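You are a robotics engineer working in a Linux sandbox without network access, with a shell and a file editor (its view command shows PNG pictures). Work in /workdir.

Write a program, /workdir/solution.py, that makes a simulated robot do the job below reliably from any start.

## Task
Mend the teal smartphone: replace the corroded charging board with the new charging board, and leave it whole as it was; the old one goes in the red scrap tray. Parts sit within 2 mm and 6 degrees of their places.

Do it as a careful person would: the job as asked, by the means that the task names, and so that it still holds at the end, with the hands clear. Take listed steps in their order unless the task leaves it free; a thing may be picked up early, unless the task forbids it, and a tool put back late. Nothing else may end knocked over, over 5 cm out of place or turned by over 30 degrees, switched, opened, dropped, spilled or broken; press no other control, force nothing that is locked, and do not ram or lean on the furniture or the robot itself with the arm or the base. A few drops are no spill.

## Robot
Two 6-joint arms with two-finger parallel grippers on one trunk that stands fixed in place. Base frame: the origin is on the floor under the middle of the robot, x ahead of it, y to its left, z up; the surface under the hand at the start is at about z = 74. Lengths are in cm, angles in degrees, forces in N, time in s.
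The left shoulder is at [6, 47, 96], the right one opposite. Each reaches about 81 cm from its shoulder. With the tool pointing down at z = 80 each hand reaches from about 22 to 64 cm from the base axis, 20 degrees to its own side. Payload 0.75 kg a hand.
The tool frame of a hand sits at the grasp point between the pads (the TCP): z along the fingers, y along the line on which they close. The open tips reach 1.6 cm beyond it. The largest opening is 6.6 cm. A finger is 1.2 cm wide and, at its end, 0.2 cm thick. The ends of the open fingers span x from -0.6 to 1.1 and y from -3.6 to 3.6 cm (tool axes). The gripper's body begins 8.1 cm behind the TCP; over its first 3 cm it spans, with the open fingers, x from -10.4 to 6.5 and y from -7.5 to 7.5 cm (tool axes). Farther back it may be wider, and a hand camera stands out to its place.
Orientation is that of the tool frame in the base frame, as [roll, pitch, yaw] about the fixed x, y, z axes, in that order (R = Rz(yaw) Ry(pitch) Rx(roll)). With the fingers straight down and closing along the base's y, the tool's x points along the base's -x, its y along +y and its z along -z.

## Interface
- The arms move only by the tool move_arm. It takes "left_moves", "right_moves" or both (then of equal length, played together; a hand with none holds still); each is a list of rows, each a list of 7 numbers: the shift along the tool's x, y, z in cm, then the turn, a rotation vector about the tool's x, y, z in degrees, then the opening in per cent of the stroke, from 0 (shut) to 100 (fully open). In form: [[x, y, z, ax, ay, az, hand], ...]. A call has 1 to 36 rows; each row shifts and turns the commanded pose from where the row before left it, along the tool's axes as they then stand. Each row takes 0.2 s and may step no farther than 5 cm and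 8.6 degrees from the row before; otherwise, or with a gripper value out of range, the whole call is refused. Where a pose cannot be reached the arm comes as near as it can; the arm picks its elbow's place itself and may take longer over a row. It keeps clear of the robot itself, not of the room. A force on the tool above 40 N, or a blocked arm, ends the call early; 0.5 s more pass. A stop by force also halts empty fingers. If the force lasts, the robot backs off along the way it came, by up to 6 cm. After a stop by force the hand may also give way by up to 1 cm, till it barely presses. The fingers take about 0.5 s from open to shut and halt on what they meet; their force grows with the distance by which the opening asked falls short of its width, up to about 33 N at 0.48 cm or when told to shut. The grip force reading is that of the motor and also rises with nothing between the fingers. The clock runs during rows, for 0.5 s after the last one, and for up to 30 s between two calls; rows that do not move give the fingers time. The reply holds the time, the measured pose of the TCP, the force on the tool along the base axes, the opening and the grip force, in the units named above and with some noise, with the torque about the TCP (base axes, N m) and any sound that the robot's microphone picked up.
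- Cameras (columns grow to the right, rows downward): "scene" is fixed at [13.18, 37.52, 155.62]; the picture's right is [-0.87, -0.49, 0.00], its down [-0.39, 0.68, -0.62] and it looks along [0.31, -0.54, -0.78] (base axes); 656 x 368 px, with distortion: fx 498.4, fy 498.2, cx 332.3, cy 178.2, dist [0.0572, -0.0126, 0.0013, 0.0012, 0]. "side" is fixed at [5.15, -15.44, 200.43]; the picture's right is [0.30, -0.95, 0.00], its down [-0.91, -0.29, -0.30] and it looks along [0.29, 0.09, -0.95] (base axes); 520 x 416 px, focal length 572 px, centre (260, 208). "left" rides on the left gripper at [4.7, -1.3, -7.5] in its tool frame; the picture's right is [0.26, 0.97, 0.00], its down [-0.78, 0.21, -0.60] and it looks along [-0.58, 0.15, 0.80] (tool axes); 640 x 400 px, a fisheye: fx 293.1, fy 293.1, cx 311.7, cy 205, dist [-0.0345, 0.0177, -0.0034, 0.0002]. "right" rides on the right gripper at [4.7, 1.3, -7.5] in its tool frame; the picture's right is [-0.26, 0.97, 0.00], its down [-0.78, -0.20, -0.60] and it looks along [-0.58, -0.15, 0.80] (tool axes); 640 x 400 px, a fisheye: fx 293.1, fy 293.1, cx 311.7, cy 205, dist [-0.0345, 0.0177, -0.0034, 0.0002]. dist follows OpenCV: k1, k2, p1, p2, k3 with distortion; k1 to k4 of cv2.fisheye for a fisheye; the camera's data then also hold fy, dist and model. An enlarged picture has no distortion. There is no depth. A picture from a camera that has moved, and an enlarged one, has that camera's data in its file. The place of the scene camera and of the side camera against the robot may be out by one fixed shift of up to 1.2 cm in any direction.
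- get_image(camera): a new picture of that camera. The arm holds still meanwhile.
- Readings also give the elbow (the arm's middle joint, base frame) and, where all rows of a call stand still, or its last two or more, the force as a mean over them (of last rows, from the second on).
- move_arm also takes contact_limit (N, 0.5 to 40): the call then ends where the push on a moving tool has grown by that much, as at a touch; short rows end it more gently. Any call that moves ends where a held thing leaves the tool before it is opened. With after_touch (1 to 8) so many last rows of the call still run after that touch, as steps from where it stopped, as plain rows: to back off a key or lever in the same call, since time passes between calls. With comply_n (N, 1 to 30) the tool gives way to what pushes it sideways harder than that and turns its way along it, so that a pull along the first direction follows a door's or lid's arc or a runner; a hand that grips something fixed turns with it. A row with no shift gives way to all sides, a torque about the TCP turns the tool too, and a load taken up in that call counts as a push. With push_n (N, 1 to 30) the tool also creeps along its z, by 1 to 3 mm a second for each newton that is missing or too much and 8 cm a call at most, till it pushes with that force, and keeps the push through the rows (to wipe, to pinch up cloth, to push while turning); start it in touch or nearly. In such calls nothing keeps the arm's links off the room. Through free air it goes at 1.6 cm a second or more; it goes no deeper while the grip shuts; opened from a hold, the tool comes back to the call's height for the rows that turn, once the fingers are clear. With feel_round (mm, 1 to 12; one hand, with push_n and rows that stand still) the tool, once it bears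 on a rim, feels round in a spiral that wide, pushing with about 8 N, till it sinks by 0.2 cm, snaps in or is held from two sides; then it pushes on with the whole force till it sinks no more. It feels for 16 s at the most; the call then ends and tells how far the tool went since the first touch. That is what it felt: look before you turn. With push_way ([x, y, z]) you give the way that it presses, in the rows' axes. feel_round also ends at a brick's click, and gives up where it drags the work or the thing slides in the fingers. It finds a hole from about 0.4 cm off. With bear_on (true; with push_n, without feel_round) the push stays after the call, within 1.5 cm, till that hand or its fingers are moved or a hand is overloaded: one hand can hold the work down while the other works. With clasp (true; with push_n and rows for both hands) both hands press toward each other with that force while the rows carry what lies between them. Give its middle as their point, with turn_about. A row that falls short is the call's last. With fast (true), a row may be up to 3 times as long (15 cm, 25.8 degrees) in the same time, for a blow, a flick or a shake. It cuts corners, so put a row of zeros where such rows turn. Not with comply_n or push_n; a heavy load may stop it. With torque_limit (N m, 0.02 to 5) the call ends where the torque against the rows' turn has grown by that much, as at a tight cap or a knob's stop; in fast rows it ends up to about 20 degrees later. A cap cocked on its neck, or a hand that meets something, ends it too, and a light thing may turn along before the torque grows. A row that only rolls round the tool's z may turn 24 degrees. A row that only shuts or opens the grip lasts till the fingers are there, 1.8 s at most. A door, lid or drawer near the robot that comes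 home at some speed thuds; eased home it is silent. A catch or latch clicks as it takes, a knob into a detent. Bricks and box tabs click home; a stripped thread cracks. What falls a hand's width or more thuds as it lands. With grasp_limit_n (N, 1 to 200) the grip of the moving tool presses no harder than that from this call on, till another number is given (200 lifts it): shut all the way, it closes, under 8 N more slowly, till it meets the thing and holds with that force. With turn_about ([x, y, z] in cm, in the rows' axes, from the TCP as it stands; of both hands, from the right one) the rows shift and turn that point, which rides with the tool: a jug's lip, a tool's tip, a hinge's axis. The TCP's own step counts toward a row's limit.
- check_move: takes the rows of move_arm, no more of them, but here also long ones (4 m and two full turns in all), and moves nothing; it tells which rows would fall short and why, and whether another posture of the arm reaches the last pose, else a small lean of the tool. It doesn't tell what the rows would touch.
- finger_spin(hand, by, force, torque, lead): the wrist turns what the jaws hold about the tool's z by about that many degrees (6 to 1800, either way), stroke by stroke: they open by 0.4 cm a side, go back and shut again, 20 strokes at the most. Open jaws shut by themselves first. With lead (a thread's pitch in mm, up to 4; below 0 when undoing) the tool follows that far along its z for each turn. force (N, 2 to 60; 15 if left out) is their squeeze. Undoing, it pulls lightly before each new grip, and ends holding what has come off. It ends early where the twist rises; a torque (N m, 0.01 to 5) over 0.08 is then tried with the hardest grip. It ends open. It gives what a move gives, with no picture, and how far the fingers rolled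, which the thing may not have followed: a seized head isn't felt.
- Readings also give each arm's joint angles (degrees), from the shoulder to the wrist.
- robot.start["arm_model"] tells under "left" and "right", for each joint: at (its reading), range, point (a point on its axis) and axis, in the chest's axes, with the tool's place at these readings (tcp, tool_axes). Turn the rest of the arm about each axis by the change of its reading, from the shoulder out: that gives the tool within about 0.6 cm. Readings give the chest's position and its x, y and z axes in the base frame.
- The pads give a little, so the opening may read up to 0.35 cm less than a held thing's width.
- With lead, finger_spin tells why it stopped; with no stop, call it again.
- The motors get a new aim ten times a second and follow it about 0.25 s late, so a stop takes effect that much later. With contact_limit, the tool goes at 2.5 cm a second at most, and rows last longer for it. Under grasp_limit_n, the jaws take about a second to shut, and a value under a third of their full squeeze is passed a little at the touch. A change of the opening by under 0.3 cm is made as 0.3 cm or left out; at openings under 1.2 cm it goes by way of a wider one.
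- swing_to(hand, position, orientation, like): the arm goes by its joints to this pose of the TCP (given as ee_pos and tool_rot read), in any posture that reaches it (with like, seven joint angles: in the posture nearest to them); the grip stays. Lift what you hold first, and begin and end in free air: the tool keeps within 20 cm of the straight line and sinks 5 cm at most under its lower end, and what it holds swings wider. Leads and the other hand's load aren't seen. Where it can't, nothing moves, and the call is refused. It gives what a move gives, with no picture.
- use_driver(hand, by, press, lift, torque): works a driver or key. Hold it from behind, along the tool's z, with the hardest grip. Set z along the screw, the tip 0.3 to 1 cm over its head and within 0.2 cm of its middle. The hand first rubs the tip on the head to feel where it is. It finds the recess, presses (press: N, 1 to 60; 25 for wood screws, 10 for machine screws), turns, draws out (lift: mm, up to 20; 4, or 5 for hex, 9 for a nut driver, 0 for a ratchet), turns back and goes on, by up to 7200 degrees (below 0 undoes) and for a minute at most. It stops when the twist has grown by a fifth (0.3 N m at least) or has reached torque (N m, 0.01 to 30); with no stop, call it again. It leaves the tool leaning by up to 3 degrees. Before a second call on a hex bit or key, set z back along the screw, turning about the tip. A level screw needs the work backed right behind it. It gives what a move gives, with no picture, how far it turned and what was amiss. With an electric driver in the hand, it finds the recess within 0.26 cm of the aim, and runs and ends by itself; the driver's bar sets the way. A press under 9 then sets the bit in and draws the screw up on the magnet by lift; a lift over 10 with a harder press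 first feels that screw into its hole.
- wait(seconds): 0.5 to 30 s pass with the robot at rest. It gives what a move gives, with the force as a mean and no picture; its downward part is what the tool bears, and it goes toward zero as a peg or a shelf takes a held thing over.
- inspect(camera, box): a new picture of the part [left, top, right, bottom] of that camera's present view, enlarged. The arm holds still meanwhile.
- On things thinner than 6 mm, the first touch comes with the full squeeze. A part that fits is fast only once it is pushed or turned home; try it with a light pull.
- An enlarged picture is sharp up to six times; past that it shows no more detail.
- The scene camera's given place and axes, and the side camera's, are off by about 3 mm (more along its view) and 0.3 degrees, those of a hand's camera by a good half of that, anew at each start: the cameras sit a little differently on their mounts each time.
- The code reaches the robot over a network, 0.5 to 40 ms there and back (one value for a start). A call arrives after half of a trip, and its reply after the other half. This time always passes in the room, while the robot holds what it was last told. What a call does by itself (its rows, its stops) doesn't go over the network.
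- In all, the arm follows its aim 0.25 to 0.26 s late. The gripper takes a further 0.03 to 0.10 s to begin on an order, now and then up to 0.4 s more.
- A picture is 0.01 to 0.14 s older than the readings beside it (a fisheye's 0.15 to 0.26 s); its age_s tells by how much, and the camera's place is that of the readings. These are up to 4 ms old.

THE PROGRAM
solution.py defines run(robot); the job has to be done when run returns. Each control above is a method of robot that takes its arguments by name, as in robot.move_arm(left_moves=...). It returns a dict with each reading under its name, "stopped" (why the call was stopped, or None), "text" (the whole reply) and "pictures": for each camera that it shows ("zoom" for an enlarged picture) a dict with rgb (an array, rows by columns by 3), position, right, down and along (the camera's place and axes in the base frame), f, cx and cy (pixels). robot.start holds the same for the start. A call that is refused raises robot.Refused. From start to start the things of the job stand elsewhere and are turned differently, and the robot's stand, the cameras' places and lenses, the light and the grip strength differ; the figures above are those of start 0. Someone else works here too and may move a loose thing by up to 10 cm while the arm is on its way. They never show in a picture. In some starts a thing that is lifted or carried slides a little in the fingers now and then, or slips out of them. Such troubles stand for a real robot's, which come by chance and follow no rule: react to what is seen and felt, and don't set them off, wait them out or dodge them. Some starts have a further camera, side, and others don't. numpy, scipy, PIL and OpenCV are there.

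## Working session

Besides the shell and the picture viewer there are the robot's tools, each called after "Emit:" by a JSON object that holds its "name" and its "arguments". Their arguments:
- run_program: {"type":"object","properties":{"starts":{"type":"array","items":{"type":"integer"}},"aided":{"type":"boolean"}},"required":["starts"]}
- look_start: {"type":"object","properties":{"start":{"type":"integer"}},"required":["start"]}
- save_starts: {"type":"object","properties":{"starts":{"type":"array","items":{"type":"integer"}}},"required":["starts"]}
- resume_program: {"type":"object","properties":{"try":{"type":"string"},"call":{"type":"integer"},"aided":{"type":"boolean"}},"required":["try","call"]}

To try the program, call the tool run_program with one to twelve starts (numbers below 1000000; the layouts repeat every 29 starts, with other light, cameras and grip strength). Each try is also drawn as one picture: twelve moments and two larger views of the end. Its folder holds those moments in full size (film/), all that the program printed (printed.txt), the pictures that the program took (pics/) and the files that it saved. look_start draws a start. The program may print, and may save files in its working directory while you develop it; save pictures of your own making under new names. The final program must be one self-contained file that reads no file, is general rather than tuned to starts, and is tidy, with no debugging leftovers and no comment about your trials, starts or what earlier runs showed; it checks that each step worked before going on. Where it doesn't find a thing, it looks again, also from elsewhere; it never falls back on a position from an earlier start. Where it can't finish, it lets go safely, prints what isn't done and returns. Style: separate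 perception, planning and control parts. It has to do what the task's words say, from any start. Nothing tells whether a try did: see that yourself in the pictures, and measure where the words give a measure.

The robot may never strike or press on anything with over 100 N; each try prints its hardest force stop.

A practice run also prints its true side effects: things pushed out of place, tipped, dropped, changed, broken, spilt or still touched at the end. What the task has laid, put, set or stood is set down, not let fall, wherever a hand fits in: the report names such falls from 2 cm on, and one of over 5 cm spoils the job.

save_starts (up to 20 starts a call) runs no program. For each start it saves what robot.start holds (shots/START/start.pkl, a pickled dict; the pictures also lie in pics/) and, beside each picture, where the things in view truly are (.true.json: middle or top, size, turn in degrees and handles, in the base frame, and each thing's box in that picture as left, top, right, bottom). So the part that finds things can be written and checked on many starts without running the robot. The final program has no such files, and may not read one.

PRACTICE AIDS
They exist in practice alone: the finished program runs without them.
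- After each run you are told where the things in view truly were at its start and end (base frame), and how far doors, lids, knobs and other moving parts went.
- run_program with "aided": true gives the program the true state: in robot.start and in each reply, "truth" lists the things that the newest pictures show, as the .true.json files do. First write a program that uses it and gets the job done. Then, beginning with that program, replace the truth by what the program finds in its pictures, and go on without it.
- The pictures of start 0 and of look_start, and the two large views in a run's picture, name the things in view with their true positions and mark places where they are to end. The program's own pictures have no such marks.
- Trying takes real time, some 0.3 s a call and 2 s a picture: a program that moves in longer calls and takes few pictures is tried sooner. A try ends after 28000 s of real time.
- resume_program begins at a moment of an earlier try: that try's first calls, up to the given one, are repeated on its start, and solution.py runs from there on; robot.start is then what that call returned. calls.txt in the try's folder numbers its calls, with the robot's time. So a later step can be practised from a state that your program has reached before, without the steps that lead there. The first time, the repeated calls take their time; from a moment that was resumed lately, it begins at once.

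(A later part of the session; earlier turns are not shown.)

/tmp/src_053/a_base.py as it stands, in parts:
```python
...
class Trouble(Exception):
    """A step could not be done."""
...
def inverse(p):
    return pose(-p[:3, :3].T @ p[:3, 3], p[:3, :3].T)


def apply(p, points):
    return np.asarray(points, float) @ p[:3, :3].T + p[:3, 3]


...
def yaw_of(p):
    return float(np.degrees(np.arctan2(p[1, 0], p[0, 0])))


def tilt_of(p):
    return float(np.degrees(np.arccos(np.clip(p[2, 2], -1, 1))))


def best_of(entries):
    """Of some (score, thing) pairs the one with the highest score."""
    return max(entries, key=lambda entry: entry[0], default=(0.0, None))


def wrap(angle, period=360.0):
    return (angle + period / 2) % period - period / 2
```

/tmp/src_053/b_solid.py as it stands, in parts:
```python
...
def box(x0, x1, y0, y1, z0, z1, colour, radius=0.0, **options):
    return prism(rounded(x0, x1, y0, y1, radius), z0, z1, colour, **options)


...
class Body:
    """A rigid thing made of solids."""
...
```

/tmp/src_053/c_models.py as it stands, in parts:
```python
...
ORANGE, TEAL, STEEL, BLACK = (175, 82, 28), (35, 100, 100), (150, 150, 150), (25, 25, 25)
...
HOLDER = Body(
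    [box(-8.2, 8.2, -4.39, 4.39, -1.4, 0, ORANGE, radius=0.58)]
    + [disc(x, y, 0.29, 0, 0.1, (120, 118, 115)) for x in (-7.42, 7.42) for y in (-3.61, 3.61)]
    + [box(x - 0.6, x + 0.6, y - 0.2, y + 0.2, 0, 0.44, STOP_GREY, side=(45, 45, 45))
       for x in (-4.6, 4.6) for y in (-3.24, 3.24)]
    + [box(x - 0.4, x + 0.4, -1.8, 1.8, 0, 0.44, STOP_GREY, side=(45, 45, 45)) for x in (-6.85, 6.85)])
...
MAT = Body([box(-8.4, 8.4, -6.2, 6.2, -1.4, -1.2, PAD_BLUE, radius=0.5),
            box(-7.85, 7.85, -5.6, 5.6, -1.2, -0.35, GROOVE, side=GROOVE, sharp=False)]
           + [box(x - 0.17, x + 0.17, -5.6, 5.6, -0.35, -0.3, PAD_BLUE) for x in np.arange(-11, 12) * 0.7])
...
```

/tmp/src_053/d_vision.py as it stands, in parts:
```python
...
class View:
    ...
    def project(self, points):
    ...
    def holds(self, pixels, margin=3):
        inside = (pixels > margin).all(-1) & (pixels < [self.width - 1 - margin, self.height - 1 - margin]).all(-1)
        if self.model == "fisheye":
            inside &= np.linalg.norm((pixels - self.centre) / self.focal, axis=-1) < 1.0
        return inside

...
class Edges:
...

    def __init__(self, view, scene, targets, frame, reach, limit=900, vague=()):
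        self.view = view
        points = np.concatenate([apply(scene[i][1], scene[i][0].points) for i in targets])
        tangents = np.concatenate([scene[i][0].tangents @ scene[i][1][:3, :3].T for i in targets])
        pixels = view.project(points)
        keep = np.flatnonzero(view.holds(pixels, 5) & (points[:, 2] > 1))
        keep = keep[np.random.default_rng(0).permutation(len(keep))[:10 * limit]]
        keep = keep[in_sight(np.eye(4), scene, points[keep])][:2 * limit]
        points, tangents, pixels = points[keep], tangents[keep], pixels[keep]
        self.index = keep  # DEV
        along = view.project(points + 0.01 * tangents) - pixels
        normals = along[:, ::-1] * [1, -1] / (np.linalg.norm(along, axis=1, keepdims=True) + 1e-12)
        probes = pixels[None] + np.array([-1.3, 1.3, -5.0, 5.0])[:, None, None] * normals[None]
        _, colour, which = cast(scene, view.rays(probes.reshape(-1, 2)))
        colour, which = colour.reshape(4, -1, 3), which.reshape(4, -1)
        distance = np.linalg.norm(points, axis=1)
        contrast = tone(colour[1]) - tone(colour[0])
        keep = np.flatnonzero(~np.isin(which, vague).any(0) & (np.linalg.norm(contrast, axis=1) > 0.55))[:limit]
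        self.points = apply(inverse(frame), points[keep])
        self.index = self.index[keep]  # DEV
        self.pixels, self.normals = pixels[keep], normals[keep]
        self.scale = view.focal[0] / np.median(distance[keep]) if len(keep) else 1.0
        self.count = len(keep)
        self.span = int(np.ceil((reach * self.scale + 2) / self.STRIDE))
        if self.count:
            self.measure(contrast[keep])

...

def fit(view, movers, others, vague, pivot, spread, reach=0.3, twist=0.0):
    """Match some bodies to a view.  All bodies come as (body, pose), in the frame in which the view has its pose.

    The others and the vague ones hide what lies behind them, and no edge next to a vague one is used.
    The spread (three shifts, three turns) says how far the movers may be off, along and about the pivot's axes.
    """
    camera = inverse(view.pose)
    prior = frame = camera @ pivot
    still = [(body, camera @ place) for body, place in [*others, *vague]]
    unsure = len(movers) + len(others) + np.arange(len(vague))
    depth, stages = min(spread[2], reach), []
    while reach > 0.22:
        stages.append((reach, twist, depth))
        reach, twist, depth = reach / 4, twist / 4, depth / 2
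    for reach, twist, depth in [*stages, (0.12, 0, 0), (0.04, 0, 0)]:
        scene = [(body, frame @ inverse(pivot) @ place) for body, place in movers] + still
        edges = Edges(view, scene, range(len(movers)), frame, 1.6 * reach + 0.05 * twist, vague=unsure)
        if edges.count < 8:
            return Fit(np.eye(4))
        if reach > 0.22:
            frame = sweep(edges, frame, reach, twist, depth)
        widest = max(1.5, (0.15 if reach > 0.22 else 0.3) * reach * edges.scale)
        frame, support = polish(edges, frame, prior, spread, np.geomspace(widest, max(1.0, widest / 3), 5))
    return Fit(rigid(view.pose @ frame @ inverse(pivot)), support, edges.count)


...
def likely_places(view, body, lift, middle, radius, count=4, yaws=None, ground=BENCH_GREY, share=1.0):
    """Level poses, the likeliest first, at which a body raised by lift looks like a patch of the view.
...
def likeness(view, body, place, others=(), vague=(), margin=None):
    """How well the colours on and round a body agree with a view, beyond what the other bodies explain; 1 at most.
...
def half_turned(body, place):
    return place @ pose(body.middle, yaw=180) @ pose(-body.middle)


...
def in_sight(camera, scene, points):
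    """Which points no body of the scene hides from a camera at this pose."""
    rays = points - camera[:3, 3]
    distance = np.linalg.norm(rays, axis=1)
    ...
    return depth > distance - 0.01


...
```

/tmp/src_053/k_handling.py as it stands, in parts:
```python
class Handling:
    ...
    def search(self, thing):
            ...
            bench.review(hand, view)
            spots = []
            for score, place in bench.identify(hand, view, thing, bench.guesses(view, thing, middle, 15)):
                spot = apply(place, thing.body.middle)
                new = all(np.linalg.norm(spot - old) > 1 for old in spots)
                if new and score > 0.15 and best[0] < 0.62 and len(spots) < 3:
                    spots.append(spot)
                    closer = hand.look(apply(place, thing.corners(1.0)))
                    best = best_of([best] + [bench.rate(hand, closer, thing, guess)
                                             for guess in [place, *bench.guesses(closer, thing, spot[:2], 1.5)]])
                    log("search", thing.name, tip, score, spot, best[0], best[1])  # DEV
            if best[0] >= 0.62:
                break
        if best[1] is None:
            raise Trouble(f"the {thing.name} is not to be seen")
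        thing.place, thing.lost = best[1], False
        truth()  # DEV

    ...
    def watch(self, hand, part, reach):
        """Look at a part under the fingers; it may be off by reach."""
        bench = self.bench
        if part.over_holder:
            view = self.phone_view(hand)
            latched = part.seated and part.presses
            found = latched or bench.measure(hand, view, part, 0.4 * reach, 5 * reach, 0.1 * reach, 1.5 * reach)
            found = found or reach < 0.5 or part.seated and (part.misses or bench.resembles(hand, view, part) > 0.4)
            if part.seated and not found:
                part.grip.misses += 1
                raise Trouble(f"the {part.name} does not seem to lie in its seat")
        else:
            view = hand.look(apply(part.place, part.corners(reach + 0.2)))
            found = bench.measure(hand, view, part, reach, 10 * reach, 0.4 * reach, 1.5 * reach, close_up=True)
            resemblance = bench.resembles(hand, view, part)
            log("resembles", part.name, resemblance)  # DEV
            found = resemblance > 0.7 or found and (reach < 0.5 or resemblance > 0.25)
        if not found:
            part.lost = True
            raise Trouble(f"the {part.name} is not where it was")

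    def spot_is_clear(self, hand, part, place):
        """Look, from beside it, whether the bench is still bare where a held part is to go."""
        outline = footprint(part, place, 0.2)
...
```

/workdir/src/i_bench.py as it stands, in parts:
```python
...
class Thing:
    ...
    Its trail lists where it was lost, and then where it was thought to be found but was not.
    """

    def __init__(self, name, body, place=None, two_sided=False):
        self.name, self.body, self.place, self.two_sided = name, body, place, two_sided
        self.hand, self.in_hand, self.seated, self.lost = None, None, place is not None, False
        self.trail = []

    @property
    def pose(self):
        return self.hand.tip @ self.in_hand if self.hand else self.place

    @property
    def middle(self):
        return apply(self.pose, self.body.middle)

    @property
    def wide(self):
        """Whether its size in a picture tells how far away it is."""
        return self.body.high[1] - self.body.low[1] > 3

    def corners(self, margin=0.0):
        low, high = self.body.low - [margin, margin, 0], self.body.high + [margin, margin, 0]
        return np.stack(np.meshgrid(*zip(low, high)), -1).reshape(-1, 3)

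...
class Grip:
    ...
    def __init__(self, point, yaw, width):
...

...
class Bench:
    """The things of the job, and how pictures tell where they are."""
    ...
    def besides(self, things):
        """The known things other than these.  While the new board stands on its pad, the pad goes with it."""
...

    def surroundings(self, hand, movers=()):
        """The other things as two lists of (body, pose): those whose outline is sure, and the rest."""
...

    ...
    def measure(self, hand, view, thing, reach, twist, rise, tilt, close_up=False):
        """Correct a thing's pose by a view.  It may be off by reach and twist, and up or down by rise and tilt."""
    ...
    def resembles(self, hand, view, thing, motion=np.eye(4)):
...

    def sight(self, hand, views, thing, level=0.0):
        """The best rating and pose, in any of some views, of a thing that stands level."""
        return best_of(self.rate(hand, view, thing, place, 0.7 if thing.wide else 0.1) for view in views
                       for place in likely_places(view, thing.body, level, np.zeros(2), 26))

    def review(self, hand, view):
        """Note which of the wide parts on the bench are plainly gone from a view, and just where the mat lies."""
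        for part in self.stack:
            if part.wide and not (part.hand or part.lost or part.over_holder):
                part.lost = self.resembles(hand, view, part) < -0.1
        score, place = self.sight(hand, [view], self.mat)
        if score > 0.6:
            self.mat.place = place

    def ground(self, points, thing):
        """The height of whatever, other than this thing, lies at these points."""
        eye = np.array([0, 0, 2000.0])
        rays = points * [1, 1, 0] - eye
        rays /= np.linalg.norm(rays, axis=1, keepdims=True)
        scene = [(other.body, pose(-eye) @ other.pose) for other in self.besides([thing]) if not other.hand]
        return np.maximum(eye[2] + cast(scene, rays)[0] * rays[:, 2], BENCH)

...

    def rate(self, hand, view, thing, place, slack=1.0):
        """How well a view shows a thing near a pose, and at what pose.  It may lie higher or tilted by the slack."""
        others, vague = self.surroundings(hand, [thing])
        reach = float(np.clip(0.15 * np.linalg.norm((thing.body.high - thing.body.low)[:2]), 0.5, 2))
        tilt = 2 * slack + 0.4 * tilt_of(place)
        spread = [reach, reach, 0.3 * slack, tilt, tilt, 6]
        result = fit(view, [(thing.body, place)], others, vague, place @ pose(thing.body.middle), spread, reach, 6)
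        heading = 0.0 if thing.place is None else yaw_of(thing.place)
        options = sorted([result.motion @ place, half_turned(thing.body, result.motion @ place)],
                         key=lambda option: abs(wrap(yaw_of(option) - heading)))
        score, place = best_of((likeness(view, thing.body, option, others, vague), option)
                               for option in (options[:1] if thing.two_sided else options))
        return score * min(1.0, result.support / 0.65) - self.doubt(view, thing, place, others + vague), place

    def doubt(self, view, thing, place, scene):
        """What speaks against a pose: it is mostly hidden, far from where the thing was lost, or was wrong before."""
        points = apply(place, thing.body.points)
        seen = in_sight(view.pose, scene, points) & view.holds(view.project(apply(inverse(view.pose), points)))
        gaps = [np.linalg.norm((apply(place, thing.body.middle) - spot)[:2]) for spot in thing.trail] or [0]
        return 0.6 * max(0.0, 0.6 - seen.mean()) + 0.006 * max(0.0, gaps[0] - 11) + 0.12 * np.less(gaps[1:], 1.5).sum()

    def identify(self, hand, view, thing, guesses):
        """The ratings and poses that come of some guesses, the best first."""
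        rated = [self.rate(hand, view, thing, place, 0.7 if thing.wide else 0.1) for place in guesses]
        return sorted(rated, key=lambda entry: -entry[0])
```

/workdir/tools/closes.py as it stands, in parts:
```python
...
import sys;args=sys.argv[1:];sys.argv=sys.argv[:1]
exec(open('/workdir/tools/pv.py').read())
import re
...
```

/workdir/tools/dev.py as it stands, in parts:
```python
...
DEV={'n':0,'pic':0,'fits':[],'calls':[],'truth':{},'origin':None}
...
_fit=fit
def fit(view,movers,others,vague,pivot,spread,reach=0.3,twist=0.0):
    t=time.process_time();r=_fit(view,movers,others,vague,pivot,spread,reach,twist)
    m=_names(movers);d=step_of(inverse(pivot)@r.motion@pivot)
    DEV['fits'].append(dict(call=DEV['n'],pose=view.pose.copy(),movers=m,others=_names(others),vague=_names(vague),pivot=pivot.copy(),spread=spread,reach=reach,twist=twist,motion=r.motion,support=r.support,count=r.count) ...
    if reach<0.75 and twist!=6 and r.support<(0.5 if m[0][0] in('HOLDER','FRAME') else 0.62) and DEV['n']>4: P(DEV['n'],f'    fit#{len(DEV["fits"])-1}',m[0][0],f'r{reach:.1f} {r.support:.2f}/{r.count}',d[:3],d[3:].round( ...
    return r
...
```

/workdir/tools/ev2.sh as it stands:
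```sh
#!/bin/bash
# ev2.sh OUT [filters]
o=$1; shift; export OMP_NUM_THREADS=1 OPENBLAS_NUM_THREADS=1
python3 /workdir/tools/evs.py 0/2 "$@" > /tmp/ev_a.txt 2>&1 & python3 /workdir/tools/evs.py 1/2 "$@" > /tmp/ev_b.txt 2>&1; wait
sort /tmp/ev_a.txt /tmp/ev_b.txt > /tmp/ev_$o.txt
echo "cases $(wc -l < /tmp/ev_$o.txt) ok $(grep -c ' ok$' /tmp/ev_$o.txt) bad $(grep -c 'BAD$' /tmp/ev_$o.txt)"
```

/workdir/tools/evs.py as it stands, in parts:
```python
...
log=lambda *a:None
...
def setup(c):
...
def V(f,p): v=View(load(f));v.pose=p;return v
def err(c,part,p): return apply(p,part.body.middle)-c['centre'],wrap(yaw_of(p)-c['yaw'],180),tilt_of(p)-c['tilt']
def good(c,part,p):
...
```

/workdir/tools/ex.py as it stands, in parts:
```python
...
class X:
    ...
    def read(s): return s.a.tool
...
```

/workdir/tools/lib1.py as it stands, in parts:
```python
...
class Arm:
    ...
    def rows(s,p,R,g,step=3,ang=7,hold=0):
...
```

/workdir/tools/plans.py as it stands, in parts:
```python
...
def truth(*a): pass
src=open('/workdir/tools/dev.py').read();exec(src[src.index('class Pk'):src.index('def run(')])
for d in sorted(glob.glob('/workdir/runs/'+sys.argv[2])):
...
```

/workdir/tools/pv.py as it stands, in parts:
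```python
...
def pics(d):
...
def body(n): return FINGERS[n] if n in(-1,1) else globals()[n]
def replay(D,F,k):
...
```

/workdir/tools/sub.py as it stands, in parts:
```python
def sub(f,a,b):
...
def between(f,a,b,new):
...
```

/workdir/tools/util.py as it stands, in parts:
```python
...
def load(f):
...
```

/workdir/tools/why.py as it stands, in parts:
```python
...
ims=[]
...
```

View /workdir/view/a.png

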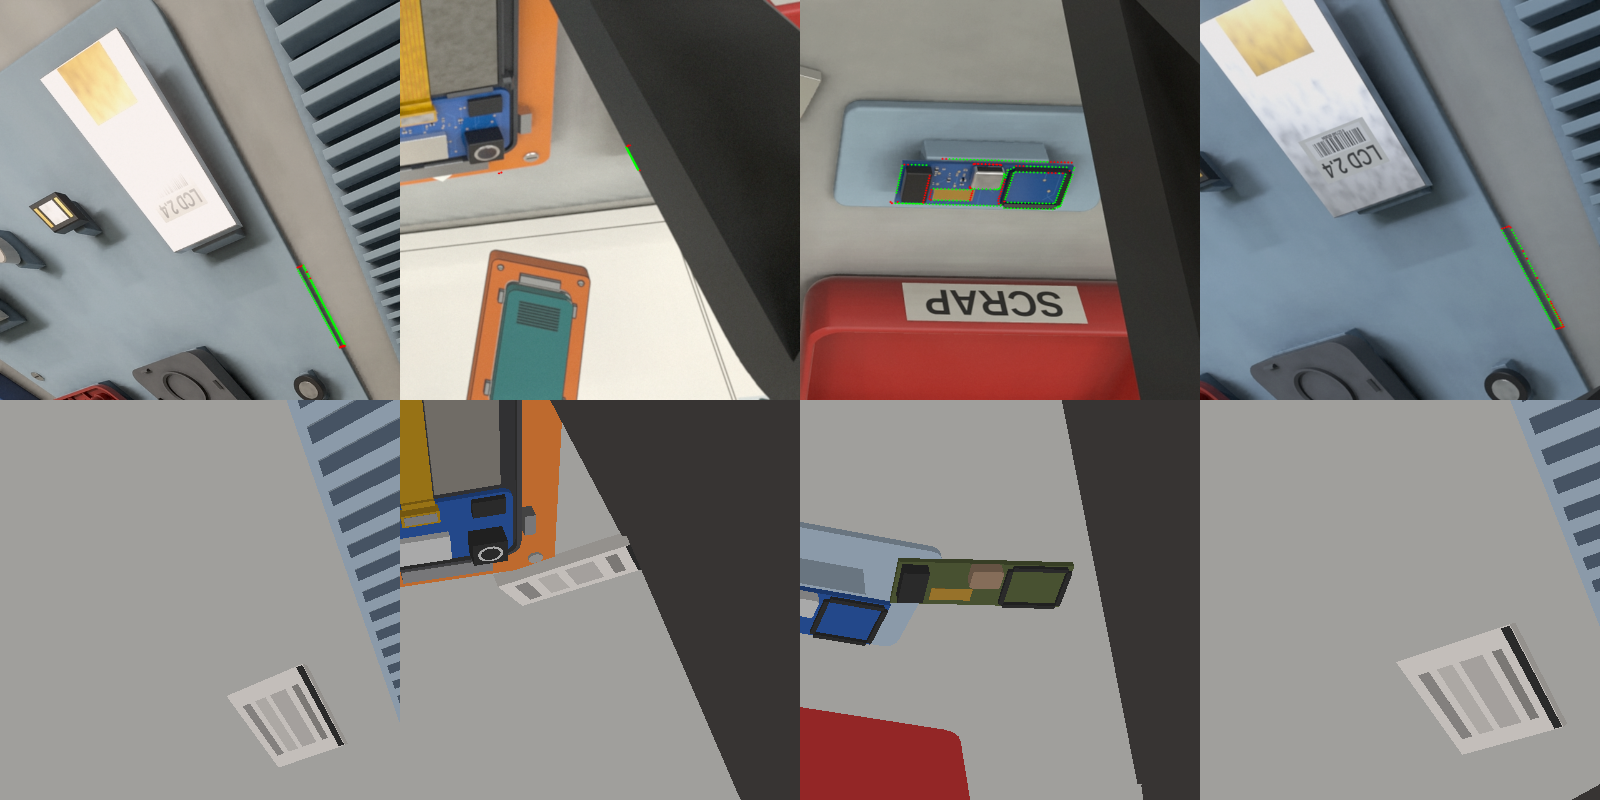

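```bash
cd /workdir; cat > /tmp/p2.py <<'EOF'
exec(open('/workdir/tools/sub.py').read())
between('i_bench.py','    def rate(self','    def doubt(self','''    def rate(self, hand, view, thing, place, slack=1.0):
        """How well a view shows a thing near a pose, and at what pose.  It may lie higher or tilted by the slack."""
        others, vague = self.surroundings(hand, [thing])
        reach = float(np.clip(0.15 * np.linalg.norm((thing.body.high - thing.body.low)[:2]), 0.5, 2))
        tilt = 2 * slack + 0.4 * tilt_of(place)
        spread = [reach, reach, 0.3 * slack, tilt, tilt, 6]
        result = fit(view, [(thing.body, place)], others, vague, place @ pose(thing.body.middle), spread, reach, 6)
        heading = 0.0 if thing.place is None else yaw_of(thing.place)
        options = sorted([result.motion @ place, half_turned(thing.body, result.motion @ place)],
                         key=lambda option: abs(wrap(yaw_of(option) - heading)))
        score, place = best_of((likeness(view, thing.body, option, others, vague), option)
                               for option in (options[:1] if thing.two_sided else options))
        score *= np.interp(result.support, [0, 0.65, 1], [0, 1, 1.2])
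        return score - self.doubt(view, thing, place, others + vague), place

''')
between('i_bench.py','    def doubt(self',None,'''    def doubt(self, view, thing, place, scene):
        """What speaks against a pose: it is mostly hidden, far from where the thing was lost, or was wrong before.

        So does a tilt of a narrow thing, which hardly shows in a picture.
        """
        points = apply(place, thing.body.points)
        seen = in_sight(view.pose, scene, points) & view.holds(view.project(apply(inverse(view.pose), points)))
        gaps = [np.linalg.norm((apply(place, thing.body.middle) - spot)[:2]) for spot in thing.trail] or [0]
        return (0.6 * max(0.0, 0.6 - seen.mean()) + 0.006 * max(0.0, gaps[0] - 11) + 0.12 * np.less(gaps[1:], 1.5).sum()
                + 0.003 * tilt_of(place) * (not thing.wide))

    def identify(self, hand, view, thing, guesses):
        """The ratings and poses that come of some guesses, the best first."""
        rated = [self.rate(hand, view, thing, place, 0.7 if thing.wide else 0.1) for place in guesses]
        return sorted(rated, key=lambda entry: -entry[0])

    def close_up(self, hand, view, thing, place):
        """The best rating and pose of a thing that lies, in whatever way, near a pose."""
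        guesses = self.guesses(view, thing, apply(place, thing.body.middle)[:2], 1.5)
        return best_of(self.rate(hand, view, thing, guess) for guess in [place, *guesses])
''')
sub('i_bench.py','''        return best_of(self.rate(hand, view, thing, place, 0.7 if thing.wide else 0.1) for view in views
                       for place in likely_places(view, thing.body, level, np.zeros(2), 26))
''','''        return best_of(entry for view in views for entry in
                       self.identify(hand, view, thing, likely_places(view, thing.body, level, np.zeros(2), 26)))
''')
sub('k_handling.py','''                    best = best_of([best] + [bench.rate(hand, closer, thing, guess)
                                             for guess in [place, *bench.guesses(closer, thing, spot[:2], 1.5)]])
''','''                    best = best_of([best, bench.close_up(hand, closer, thing, place)])
''')
EOF
python3 /tmp/p2.py
cat > tools/wt.py <<'EOF'
"""wt.py RUN:call ... : close_up in the view of a failed watch"""
import sys;keys=sys.argv[1:];sys.argv=sys.argv[:1]
exec(open('/workdir/tools/evs.py').read())
TN={'battery':'white battery','loudspeaker':'square loudspeaker','charging coil':'charging coil','link cable':'amber link cable','connector guard':'connector guard','corroded board':'corroded charging board','new board':'new charging board','back cover':'teal back cover'}
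import re
for d in sorted(sum((glob.glob('/workdir/runs/'+a) for a in keys),[])):
  ms=list(re.finditer(r'^(\d+) TROUBLE the (.*) is not where it was',open(d+'/out.txt').read(),re.M))
  if not ms: continue
  D,F=pics(d);n0=D['n']-len(D['calls'])
  for m in ms:
    k,name=int(m[1]),m[2]
    if name not in TN or k not in F: continue
    b=next(t for t in Bench().things if t.name==name).body
    f=next(f for f in D['fits'] if f['call']==k and body(f['movers'][0][0]) is b)
    T=[t for i,(_,_,r) in enumerate(D['calls']) if n0+i+1<=k for t in r.get('truth',[]) if t['name']==TN[name]][-1]
    c=dict(part=name,others=f['others'],vague=f['vague'],centre=np.array(T['centre'])-D['origin'],yaw=T['yaw']+90,tilt=T['tilt'])
    B,part,h=setup(c);v=V(F[k],f['pose']);part.place=f['movers'][0][1];part.lost=False;e0=err(c,part,part.place)
    s,p=B.close_up(h,v,part,part.place);e=err(c,part,p)
    print(d[-13:],k,name[-7:],f"t{c['tilt']} was {e0[0].round(1)+0} y{e0[1]:.0f} t{e0[2]:.0f} like {B.resembles(h,v,part):.2f} -> {s:.2f} {e[0].round(1)+0} y{e[1]:.0f} t{e[2]:.0f}",'ok' if good(c,part,p) else '',flush=True)
EOF
export OMP_NUM_THREADS=1; python3 tools/wt.py '053_*' > /tmp/w1.txt & python3 tools/wt.py '052_*' '046_*' > /tmp/w2.txt; wait; cat /tmp/w1.txt /tmp/w2.txt
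```

```text
053_start2048 298 r guard t90 was [ 0.1 -0.1 -0.1] y43 t-53 like -0.00 -> 0.08 [0.8 0.4 0.6] y32 t-90 
053_start2048 567 k cable t8 was [0.3 1.  0.5] y14 t-2 like -0.66 -> 0.86 [ 0.2 -0.1 -0.2] y-0 t-5 ok
053_start2048 716 d board t176 was [-0.1 -0.1  0.3] y0 t-172 like 0.54 -> 0.36 [0.1 0.1 0.2] y-0 t-173 
053_start2049 226 r guard t0 was [-0.2 -0.1  0.4] y-8 t18 like 0.07 -> 0.90 [ 0.  -0.1  0.4] y2 t27 
053_start2049 237 r guard t0 was [-0.2 -0.1  0.5] y-9 t20 like 0.01 -> 0.87 [0.  0.  0.4] y2 t26 
053_start2049 260 r guard t0 was [0.  0.2 0.4] y-6 t27 like -0.30 -> 1.13 [ 0.4  0.2 -0.2] y0 t1 ok
053_start2049 428 battery t25 was [-0.5 -0.3  0.4] y-1 t-21 like 0.20 -> 0.58 [0.  0.  0.3] y2 t-0 ok
053_start2049 525 battery t25 was [ 1.7 -0.4 -0.4] y2 t2 like -0.02 -> 0.02 [ 1.  -0.2  0.7] y-16 t-13 
053_start2049 562 k cable t17 was [0. 0. 0.] y-1 t-1 like 0.61 -> 0.25 [ 0.1 -0.2  0.7] y2 t-17 
053_start2049 617 k cable t17 was [0. 0. 0.] y-2 t-1 like 0.59 -> 0.26 [ 0.2 -0.2  0.7] y3 t-17 
053_start2049 670 k cable t17 was [0.1 0.  0. ] y-2 t-2 like 0.54 -> 0.24 [ 0.1 -0.2  0.7] y2 t-17 
053_start2050 528 k cable t180 was [-0.1  0.   0.6] y-1 t-168 like 0.59 -> 0.30 [-0.2  0.2 -0.1] y1 t-179 
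053_start2053 643 speaker t180 was [ 16.5 -18.8   0.4] y-4 t-150 like -0.84 -> -0.02 [ 17.3 -18.4   0.6] y-10 t-180 
053_start2053 820 battery t16 was [-0.3 -0.2  1.1] y6 t8 like -0.39 -> 0.42 [-1.2 -1.9  0.7] y1 t9 
053_start2054 172 r guard t0 was [-0.2  0.   0.3] y-4 t15 like -0.02 -> 0.99 [0.3 0.  0.1] y0 t0 ok
053_start2054 183 r guard t0 was [-0.2 -0.1  0.2] y-4 t20 like -0.01 -> 1.04 [ 0.3 -0.1  0. ] y0 t0 ok
046_start2023 664 speaker t7 was [0. 0. 0.] y1 t-7 like 0.46 -> 0.32 [0.  0.  0.1] y-0 t-1 ok
046_start2023 685 speaker t7 was [0. 0. 0.] y1 t-7 like 0.46 -> 0.31 [0.  0.  0.1] y0 t-7 ok
046_start2024 631 r guard t0 was [-0.8 -0.2  0. ] y13 t0 like 0.01 -> 1.06 [0.  0.  0.1] y0 t0 ok
046_start2031 567 ng coil t9 was [ 0.   0.  -0.4] y1 t6 like 0.62 -> 0.92 [0.1 0.  0.1] y-1 t0 ok
046_start2031 626 ng coil t9 was [0.  0.  0.2] y-37 t1 like 0.69 -> 0.92 [ 0.  -0.1  0.1] y-1 t-0 ok
046_start2031 683 ng coil t9 was [0.  0.  0.3] y1 t9 like 0.63 -> 0.91 [0.2 0.2 0.1] y-2 t0 ok
046_start2031 743 ng coil t9 was [0. 0. 0.] y0 t9 like 0.70 -> 0.87 [0.2 0.1 0.1] y-1 t1 ok
046_start2031 800 ng coil t9 was [ 0.  -0.1  0.2] y1 t9 like 0.46 -> 0.89 [ 0.3 -0.2 -0.3] y-2 t0 ok
046_start2033 270 d board t0 was [ 0.1 -0.2  0.1] y0 t0 like 0.03 -> 0.20 [-1.   1.9  0.1] y16 t0 
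046_start2033 311 d board t0 was [ 2.   1.9 -0.8] y12 t1 like 0.00 -> 0.06 [1.2 2.8 0. ] y-86 t0 
046_start2033 515 d board t0 was [0.3 2.5 0. ] y4 t0 like 0.47 -> 0.20 [-0.4  2.6  0.2] y11 t0 
052_start2037 351 k cable t0 was [8.5 1.2 0.2] y-2 t0 like 0.00 -> -0.00 [8.5 1.2 0.2] y-2 t0 
```

```bash
cd /workdir; CS=/tmp/closes.pkl python3 tools/why.py 2049:222 2053:741 2053:42 2034:170; cat > /tmp/t.py <<'EOF'
import sys;sys.argv=sys.argv[:1]
exec(open('/workdir/tools/evs.py').read())
for key in('2049:222','2053:42','2053:741'):
    c=next(c for c in pickle.load(open('/tmp/closes.pkl','rb')) if key in f"{c['run']}:{c['call']}")
    B,part,h=setup(c);v=V(*c['wide']);print(B.mat.place[:3,3] if B.mat.place is not None else None,[(round(s,2),p[:3,3]) for s,p in B.identify(h,v,B.mat,likely_places(v,MAT,0,np.zeros(2),26))])
EOF
python3 /tmp/t.py
```

```text
2049:222 0.82 like 0.86 sup 0.63 46 doubt 0.06 (array([-0.155, -0.15 ,  0.446]), -8.211032675776437, 18.408477911477767)
2053:741 0.6 like 0.5 sup 1.0 58 doubt 0.0 (array([-0.342, -0.108,  1.104]), 0.9842988414982017, 12.341490997915486)
2053:42 0.71 like 0.8 sup 0.57 468 doubt 0.0 (array([-0.293, -0.043,  0.934]), 0.2758682774660315, -6.717897495677359)
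2034:170 0.69 like 0.75 sup 0.6 40 doubt 0.0 (array([ 0.218,  0.278, -1.068]), 0.7509507114870075, 0.11118471591544524)
[  0.33  -13.918   0.038] [(np.float64(0.93), array([  0.418, -13.682,  -0.084])), (np.float64(0.93), array([  0.412, -13.659,  -0.078])), (np.float64(-0.36), array([25.689, 12.683,  0.   ])), (np.float64(-0.36), array([25.689, 12.683,  0.   ]))]
[  0.216 -12.597   0.013] [(np.float64(-0.31), array([-21.043,  -4.173,   0.   ])), (np.float64(-0.31), array([-21.043,  -4.173,   0.   ])), (np.float64(-0.34), array([3.637, 9.762, 0.005])), (np.float64(-0.34), array([3.637, 9.762, 0.005]))]
[  0.216 -12.597   0.013] [(np.float64(-0.3), array([-22.28 ,  -3.169,  -0.   ])), (np.float64(-0.3), array([-22.28 ,  -3.169,  -0.   ])), (np.float64(-0.31), array([-23.872,  -7.992,  -0.   ])), (np.float64(-0.31), array([-23.872,  -7.992,  -0.   ]))]
```

View /workdir/view/a.png

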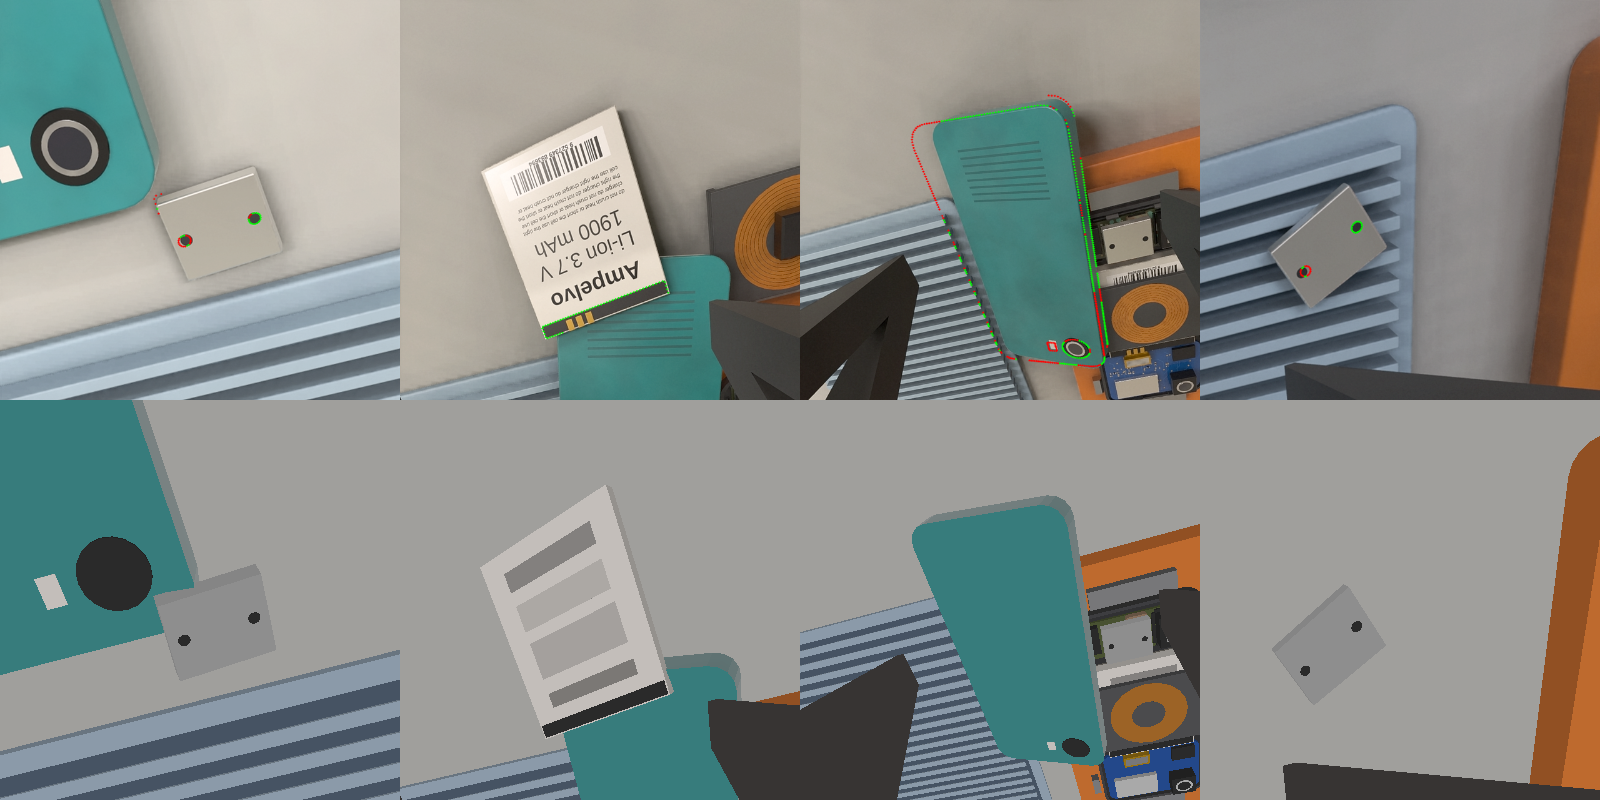

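```bash
cd /workdir; cat > /tmp/p3.py <<'EOF'
exec(open('/workdir/tools/sub.py').read())
between('i_bench.py','    def review(self','    def ground(self','''    def review(self, hand, view):
        """Note just where a view shows the mat and the wide parts on the bench, and which of these are plainly gone."""
        for thing in self.besides([self.holder, self.tray, self.pad]):
            if thing.wide and not (thing.hand or thing.over_holder):
                found = self.measure(hand, view, thing, 1.5, 4, 0.01, 0.1)
                thing.lost = not found and thing is not self.mat and self.resembles(hand, view, thing) < -0.1
        if self.mat.place is None:
            score, place = self.sight(hand, [view], self.mat)
            self.mat.place = place if score > 0.5 else None

''')
sub('i_bench.py','''    @property
    def over_holder(self):
        return bool((np.abs(self.middle[:2]) < HOLDER.high[:2] + 1).all())

''','')
sub('i_bench.py','''    def corners(self, margin''','''    @property
    def over_holder(self):
        return bool((np.abs(self.middle[:2]) < HOLDER.high[:2] + 1).all())

    def corners(self, margin''')
sub('k_handling.py','''            found = found or reach < 0.5 or part.seated and (part.misses or bench.resembles(hand, view, part) > 0.4)
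''','''            found = found or reach < 0.5 or part.seated and part.misses or bench.resembles(hand, view, part) > 0.4
''')
sub('k_handling.py','''        if not found:
            part.lost = True
            raise Trouble(f"the {part.name} is not where it was")
''','''        if not found:
            score, place = bench.close_up(hand, view, part, part.place)
            log("close up", score, place, tilt_of(place))  # DEV
            part.place, part.lost = (place, False) if score > 0.6 else (part.place, True)
            raise Trouble(f"the {part.name} is not where it was")
''')
EOF
python3 /tmp/p3.py; time tools/ev2.sh v2; cat > /tmp/low.sh <<'EOF'
awk '{ if ($0 ~ /BAD/ || $0 !~ /close/ ) print; else { split($0,a,"close "); if (a[2]+0<0.62) print } }' /tmp/ev_$1.txt
EOF
sh /tmp/low.sh v2
```

```text
cases 83 ok 74 bad 3
042_2015:92  r guard t0   wide 0.61 false 0.15 5s
046_2024:104 r guard t0   wide 0.59 false 0.15 5s
046_2024:185 battery t0   wide 0.00 false 0.24 7s
046_2024:236 k cable t0   wide 0.75 false 0.38 5s | close 0.35 [-0.1 -0.2  0.1] y1 t1 2s ok
046_2026:101 r guard t0   wide 0.76 false 0.23 5s
046_2027:337 speaker t0   wide 0.44 false 0.08 4s | close 0.56 [ 0.2 -0.1 -0.1] y0 t1 1s ok
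046_2029:275 k cable t0   wide 0.71 false 0.03 7s | close 0.36 [ 0.1 -0.2  0.1] y0 t1 2s ok
046_2033:424 d board t0   wide 0.00 false 0.54 8s
046_2034:89  r guard t0   wide 0.64 false 0.32 4s
052_2038:159 battery t17  wide 0.45 false 0.42 6s | close 0.58 [ 0.   0.  -0.1] y1 t-0 2s ok
053_2047:416 battery t23  wide 0.59 false 0.13 7s | close 0.58 [0. 0. 0.] y1 t0 2s ok
053_2047:551 k cable t6   wide 0.36 false -0.06 7s | close 0.50 [0.  0.1 0.1] y-0 t-1 2s ok
053_2048:397 battery t25  wide 0.51 false 0.21 5s | close 0.57 [ 0.  -0.1 -0.1] y0 t-1 2s ok
053_2048:525 k cable t7   wide 0.31 false -0.05 8s | close 0.51 [ 0.  -0.1  0. ] y-0 t0 3s ok
053_2049:347 battery t25  wide 0.33 false 0.50 7s | close 0.31 [-0.3  0.2  0.7] y-8 t-10 4s BAD
053_2049:546 k cable t17  wide 0.15 false -0.06 7s | close 0.57 [0.1 0.  0. ] y-2 t-2 4s ok
053_2049:691 d board t11  wide 0.43 false 0.03 10s | close 0.32 [ 0.1  0.  -0.2] y5 t-10 4s BAD
053_2050:547 d board t22  wide 0.33 false 0.12 9s | close 0.36 [0.  0.  0.1] y1 t-1 3s ok
053_2053:166 ng coil t19  wide 0.30 false 0.00 5s | close 0.29 [0.  0.  0.1] y1 t-0 4s ok
053_2053:734 battery t16  wide 0.61 false 0.36 5s | close 0.60 [-0.3 -0.1  1.1] y0 t14 2s BAD
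053_2054:293 battery t17  wide 0.48 false 0.15 6s | close 0.61 [-0.1 -0.2  0.3] y1 t-0 2s ok
053_2054:431 k cable t17  wide 0.35 false -0.04 7s | close 0.57 [ 0.2  0.  -0.1] y1 t-3 3s ok
real	5m52.551s
user	11m12.121s
sys	0m1.781s
```

```bash
cd /workdir; cat > /tmp/x1.py <<'EOF'
WH=np.array((205,202,198))
BATTERY = Body([box(-3.7, 1.9, -2.2, 2.2, 0.4, 0.9, WH), box(1.45, 1.86, -2.16, 2.16, 0.9, 0.91, BLACK)]
               + [box(x0, x1, -1.5, 1.5, 0.9, 0.901, share * WH, sharp=False)
                  for x0, x1, share in ((-3.17, -2.6, 0.6), (-2.2, -1.4, 0.85), (-1.05, 0.1, 0.8), (0.57, 1.03, 0.55))])
EOF
X=/tmp/x1.py tools/ev2.sh b1 battery; paste <(grep battery /tmp/ev_v2.txt | sed 's/battery//; s/ [0-9]*s//g') <(sed 's/.*wide/wide/; s/ [0-9]*s//g' /tmp/ev_b1.txt)
cat > /tmp/t.py <<'EOF'
import sys;sys.argv=sys.argv[:1]
exec(open('/workdir/tools/pv.py').read())
OLD=BATTERY;exec(open('/tmp/x1.py').read());NEW=BATTERY;rows=[]
for d in sorted(glob.glob('/workdir/runs/052_*'))+sorted(glob.glob('/workdir/runs/042_*')):
    D,F=pics(d)
    for k,f in enumerate(D['fits']):
        if f['movers'][0][0]=='BATTERY' and len(f['movers'])==1 and f['twist']!=6 and f['call'] in F:
            v,f,mv,ot,vg=replay(D,F,k);o=[]
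            for b in(OLD,NEW):
                r=fit(v,[(b,mv[0][1])],ot,vg,f['pivot'],f['spread'],f['reach'],f['twist']);p=r.motion@mv[0][1];o+=[r.support,r.count,likeness(v,b,p,ot,vg),*apply(p,b.middle),yaw_of(p),tilt_of(p)]
            rows.append(o)
R=np.array(rows);a,b=R[:,:8],R[:,8:]
for nm,m in(('bench',a[:,5]<-0.5),('phone',(a[:,5]>-0.5)&(a[:,5]<0.8)),('held',a[:,5]>0.8)):
    print(nm,m.sum());
    for j,n in enumerate(('sup','cnt','like')): print('  ',n,np.percentile(a[m,j],[0,5,25,50]),np.percentile(b[m,j],[0,5,25,50]))
    print('   diff',np.percentile(np.abs(a[m,3:]-b[m,3:]),[50,95,100],axis=0))
EOF
python3 /tmp/t.py
```

```text
cases 12 ok 9 bad 2
046_2024:185  t0   wide 0.00 false 0.24	wide 0.00 false 0.11
046_2032:167  t6   wide 0.81 false 0.41 | close 0.84 [0. 0. 0.] y0 t1 ok	wide 0.80 false 0.39 | close 0.79 [0. 0. 0.] y0 t1 ok
052_2037:177  t0   wide 0.70 false 0.13 | close 0.77 [ 0.  -0.3  0.1] y-0 t0 ok	wide 0.74 false 0.09 | close 0.76 [ 0.  -0.3  0.1] y-0 t1 ok
052_2038:159  t17  wide 0.45 false 0.42 | close 0.58 [ 0.   0.  -0.1] y1 t-0 ok	wide 0.48 false 0.03 | close 0.50 [-0.3  0.   0.1] y2 t0 ok
053_2047:416  t23  wide 0.59 false 0.13 | close 0.58 [0. 0. 0.] y1 t0 ok	wide 0.58 false 0.05 | close 0.59 [0. 0. 0.] y1 t0 ok
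053_2048:397  t25  wide 0.51 false 0.21 | close 0.57 [ 0.  -0.1 -0.1] y0 t-1 ok	wide 0.52 false 0.07 | close 0.59 [ 0.   0.  -0.1] y-1 t-1 ok
053_2049:347  t25  wide 0.33 false 0.50 | close 0.31 [-0.3  0.2  0.7] y-8 t-10 BAD	wide 0.51 false 0.05 | close 0.58 [0.  0.  0.1] y-0 t1 ok
053_2050:326  t25  wide 0.65 false 0.00 | close 0.64 [ 0.   0.  -0.1] y0 t1 ok	wide 0.62 false 0.00 | close 0.64 [ 0.   0.  -0.1] y0 t1 ok
053_2051:308  t25  wide 0.56 false 0.16 | close 0.66 [0. 0. 0.] y-0 t0 ok	wide 0.50 false 0.15 | close 0.49 [-0.3  0.2  0.6] y-0 t-0 BAD
053_2052:393  t5   wide 0.60 false 0.27 | close 0.64 [-0.1 -0.1  0.1] y-1 t-1 ok	wide 0.63 false 0.09 | close 0.63 [-0.2 -0.1  0.1] y-1 t-1 ok
053_2053:734  t16  wide 0.61 false 0.36 | close 0.60 [-0.3 -0.1  1.1] y0 t14 BAD	wide 0.64 false 0.15 | close 0.59 [-0.3 -0.1  1.1] y1 t11 BAD
053_2054:293  t17  wide 0.48 false 0.15 | close 0.61 [-0.1 -0.2  0.3] y1 t-0 ok	wide 0.48 false 0.03 | close 0.60 [-0.1 -0.2  0.3] y0 t-0 ok
bench 95
   sup [0.754 0.85  0.913 0.928] [0.538 0.623 0.784 0.839]
   cnt [ 94.   94.  108.5 138. ] [273. 292. 292. 292.]
   like [0.452 0.554 0.616 0.669] [0.488 0.578 0.641 0.704]
   diff [[0.022 0.021 0.012 0.346 0.241]
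 [0.085 0.076 0.059 1.545 0.61 ]
 [0.099 0.119 0.209 3.39  1.828]]
phone 181
   sup [0.    0.019 0.843 0.904] [0.009 0.039 0.749 0.843]
   cnt [ 13.  27. 262. 280.] [ 58. 148. 309. 325.]
   like [-1.788 -0.054  0.557  0.572] [-1.979 -0.051  0.552  0.571]
   diff [[0.003 0.    0.002 0.04  0.206]
 [0.041 0.021 0.019 0.675 1.1  ]
 [0.371 0.053 0.118 3.046 3.592]]
held 89
   sup [0.015 0.868 0.914 0.951] [0.025 0.736 0.802 0.819]
   cnt [222.  224.4 228.  232. ] [266.  268.4 271.  276. ]
   like [-0.04   0.558  0.576  0.593] [-0.039  0.551  0.568  0.588]
   diff [[0.    0.    0.    0.005 0.007]
 [0.047 0.002 0.011 0.069 0.457]
 [0.075 0.011 0.042 0.445 0.772]]
```

```bash
cd /workdir; cat > /tmp/p4.py <<'EOF'
exec(open('/workdir/tools/sub.py').read())
sub('d_vision.py','def __init__(self, view, scene, targets, frame, reach, limit=900, vague=()):','def __init__(self, view, scene, targets, frame, reach, vague=(), faintest=0.55, limit=900):')
sub('d_vision.py','''(np.linalg.norm(contrast, axis=1) > 0.55))[:limit]''','''(np.linalg.norm(contrast, axis=1) > faintest))[:limit]''')
sub('d_vision.py','spread, reach=0.3, twist=0.0):','spread, reach=0.3, twist=0.0, faintest=0.55):')
sub('d_vision.py','1.6 * reach + 0.05 * twist, vague=unsure)','1.6 * reach + 0.05 * twist, unsure, faintest)')
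sub('i_bench.py','''        result = fit(view, [(thing.body, place)], others, vague, place @ pose(thing.body.middle), spread, reach, 6)
''','''        result = fit(view, [(thing.body, place)], others, vague, place @ pose(thing.body.middle), spread, reach, 6,
                     0.35 if thing.body is BATTERY else 0.55)
''')
s=open('/workdir/tools/dev.py').read()
s=s.replace('spread,reach=0.3,twist=0.0):','spread,reach=0.3,twist=0.0,faintest=0.55):').replace('spread,reach,twist)\n','spread,reach,twist,faintest)\n');open('/workdir/tools/dev.py','w').write(s)
EOF
python3 /tmp/p4.py; grep -n faintest tools/dev.py | cut -c1-120; tools/ev2.sh b2 battery; paste <(grep battery /tmp/ev_v2.txt | sed 's/battery//; s/ [0-9]*s//g') <(sed 's/.*wide/wide/; s/ [0-9]*s//g' /tmp/ev_b2.txt)
cat > /tmp/gh.py <<'EOF'
import sys;a0=sys.argv[1:];sys.argv=sys.argv[:1]
exec(open('/workdir/tools/evs.py').read())
for c in [c for c in pickle.load(open('/tmp/closes.pkl','rb')) if c['part']==a0[1]][int(a0[0])::2]:
    B,part,h=setup(c);B.review(h,V(*c['wide']));s,p=B.close_up(h,V(*c['close'][0][:2]),part,c['close'][0][2]);e=err(c,part,p)
    print('ok  ' if good(c,part,p) else 'near' if np.linalg.norm(e[0][:2])<2 else 'far ',f'{s:.2f}',c['run'][-4:],c['call'])
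EOF
export OMP_NUM_THREADS=1; python3 /tmp/gh.py 0 battery > /tmp/g0.txt & python3 /tmp/gh.py 1 battery > /tmp/g1.txt; wait; for k in ok near far; do echo $k $(cat /tmp/g[01].txt | grep ^$k | awk '{print $2}' | sort -r | head -30); done
```

```text
32:def fit(view,movers,others,vague,pivot,spread,reach=0.3,twist=0.0,faintest=0.55):
33:    t=time.process_time();r=_fit(view,movers,others,vague,pivot,spread,reach,twist,faintest)
cases 12 ok 8 bad 3
046_2024:185  t0   wide 0.00 false 0.24	wide 0.00 false 0.12
046_2032:167  t6   wide 0.81 false 0.41 | close 0.84 [0. 0. 0.] y0 t1 ok	wide 0.80 false 0.39 | close 0.79 [0. 0. 0.] y0 t1 ok
052_2037:177  t0   wide 0.70 false 0.13 | close 0.77 [ 0.  -0.3  0.1] y-0 t0 ok	wide 0.68 false 0.06 | close 0.72 [ 0.  -0.3  0.1] y-0 t1 ok
052_2038:159  t17  wide 0.45 false 0.42 | close 0.58 [ 0.   0.  -0.1] y1 t-0 ok	wide 0.47 false 0.02 | close 0.51 [-0.2  0.   0.2] y1 t-0 ok
053_2047:416  t23  wide 0.59 false 0.13 | close 0.58 [0. 0. 0.] y1 t0 ok	wide 0.56 false 0.06 | close 0.58 [0. 0. 0.] y1 t-0 ok
053_2048:397  t25  wide 0.51 false 0.21 | close 0.57 [ 0.  -0.1 -0.1] y0 t-1 ok	wide 0.52 false 0.02 | close 0.56 [ 0.   0.  -0.1] y-1 t-1 ok
053_2049:347  t25  wide 0.33 false 0.50 | close 0.31 [-0.3  0.2  0.7] y-8 t-10 BAD	wide 0.44 false 0.36 | close 0.53 [-0.2  0.1  0.4] y0 t2 ok
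053_2050:326  t25  wide 0.65 false 0.00 | close 0.64 [ 0.   0.  -0.1] y0 t1 ok	wide 0.61 false 0.00 | close 0.64 [ 0.   0.  -0.1] y0 t1 ok
053_2051:308  t25  wide 0.56 false 0.16 | close 0.66 [0. 0. 0.] y-0 t0 ok	wide 0.50 false 0.16 | close 0.49 [-0.3  0.2  0.6] y-0 t-0 BAD
053_2052:393  t5   wide 0.60 false 0.27 | close 0.64 [-0.1 -0.1  0.1] y-1 t-1 ok	wide 0.60 false 0.12 | close 0.62 [-0.2 -0.1  0.1] y-1 t-1 ok
053_2053:734  t16  wide 0.61 false 0.36 | close 0.60 [-0.3 -0.1  1.1] y0 t14 BAD	wide 0.54 false 0.11 | close 0.53 [-0.3 -0.1  1.1] y1 t11 BAD
053_2054:293  t17  wide 0.48 false 0.15 | close 0.61 [-0.1 -0.2  0.3] y1 t-0 ok	wide 0.44 false 0.08 | close 0.51 [-0.3 -0.2  0.5] y0 t1 BAD
ok 0.83 0.79 0.72 0.66 0.64 0.62 0.60 0.58 0.56 0.56 0.56 0.53 0.51 0.50 0.49 0.44 0.41 0.36
near 0.54 0.52 0.51 0.50 0.14
far 0.32 0.31 0.31 0.31 0.31 0.30 0.28 0.28 0.28 0.27 0.27 0.27 0.25 0.24 0.24 0.23 0.23 0.23 0.23 0.23 0.23 0.23 0.23 0.22 0.22 0.21 0.21 0.20 0.19 0.18
```

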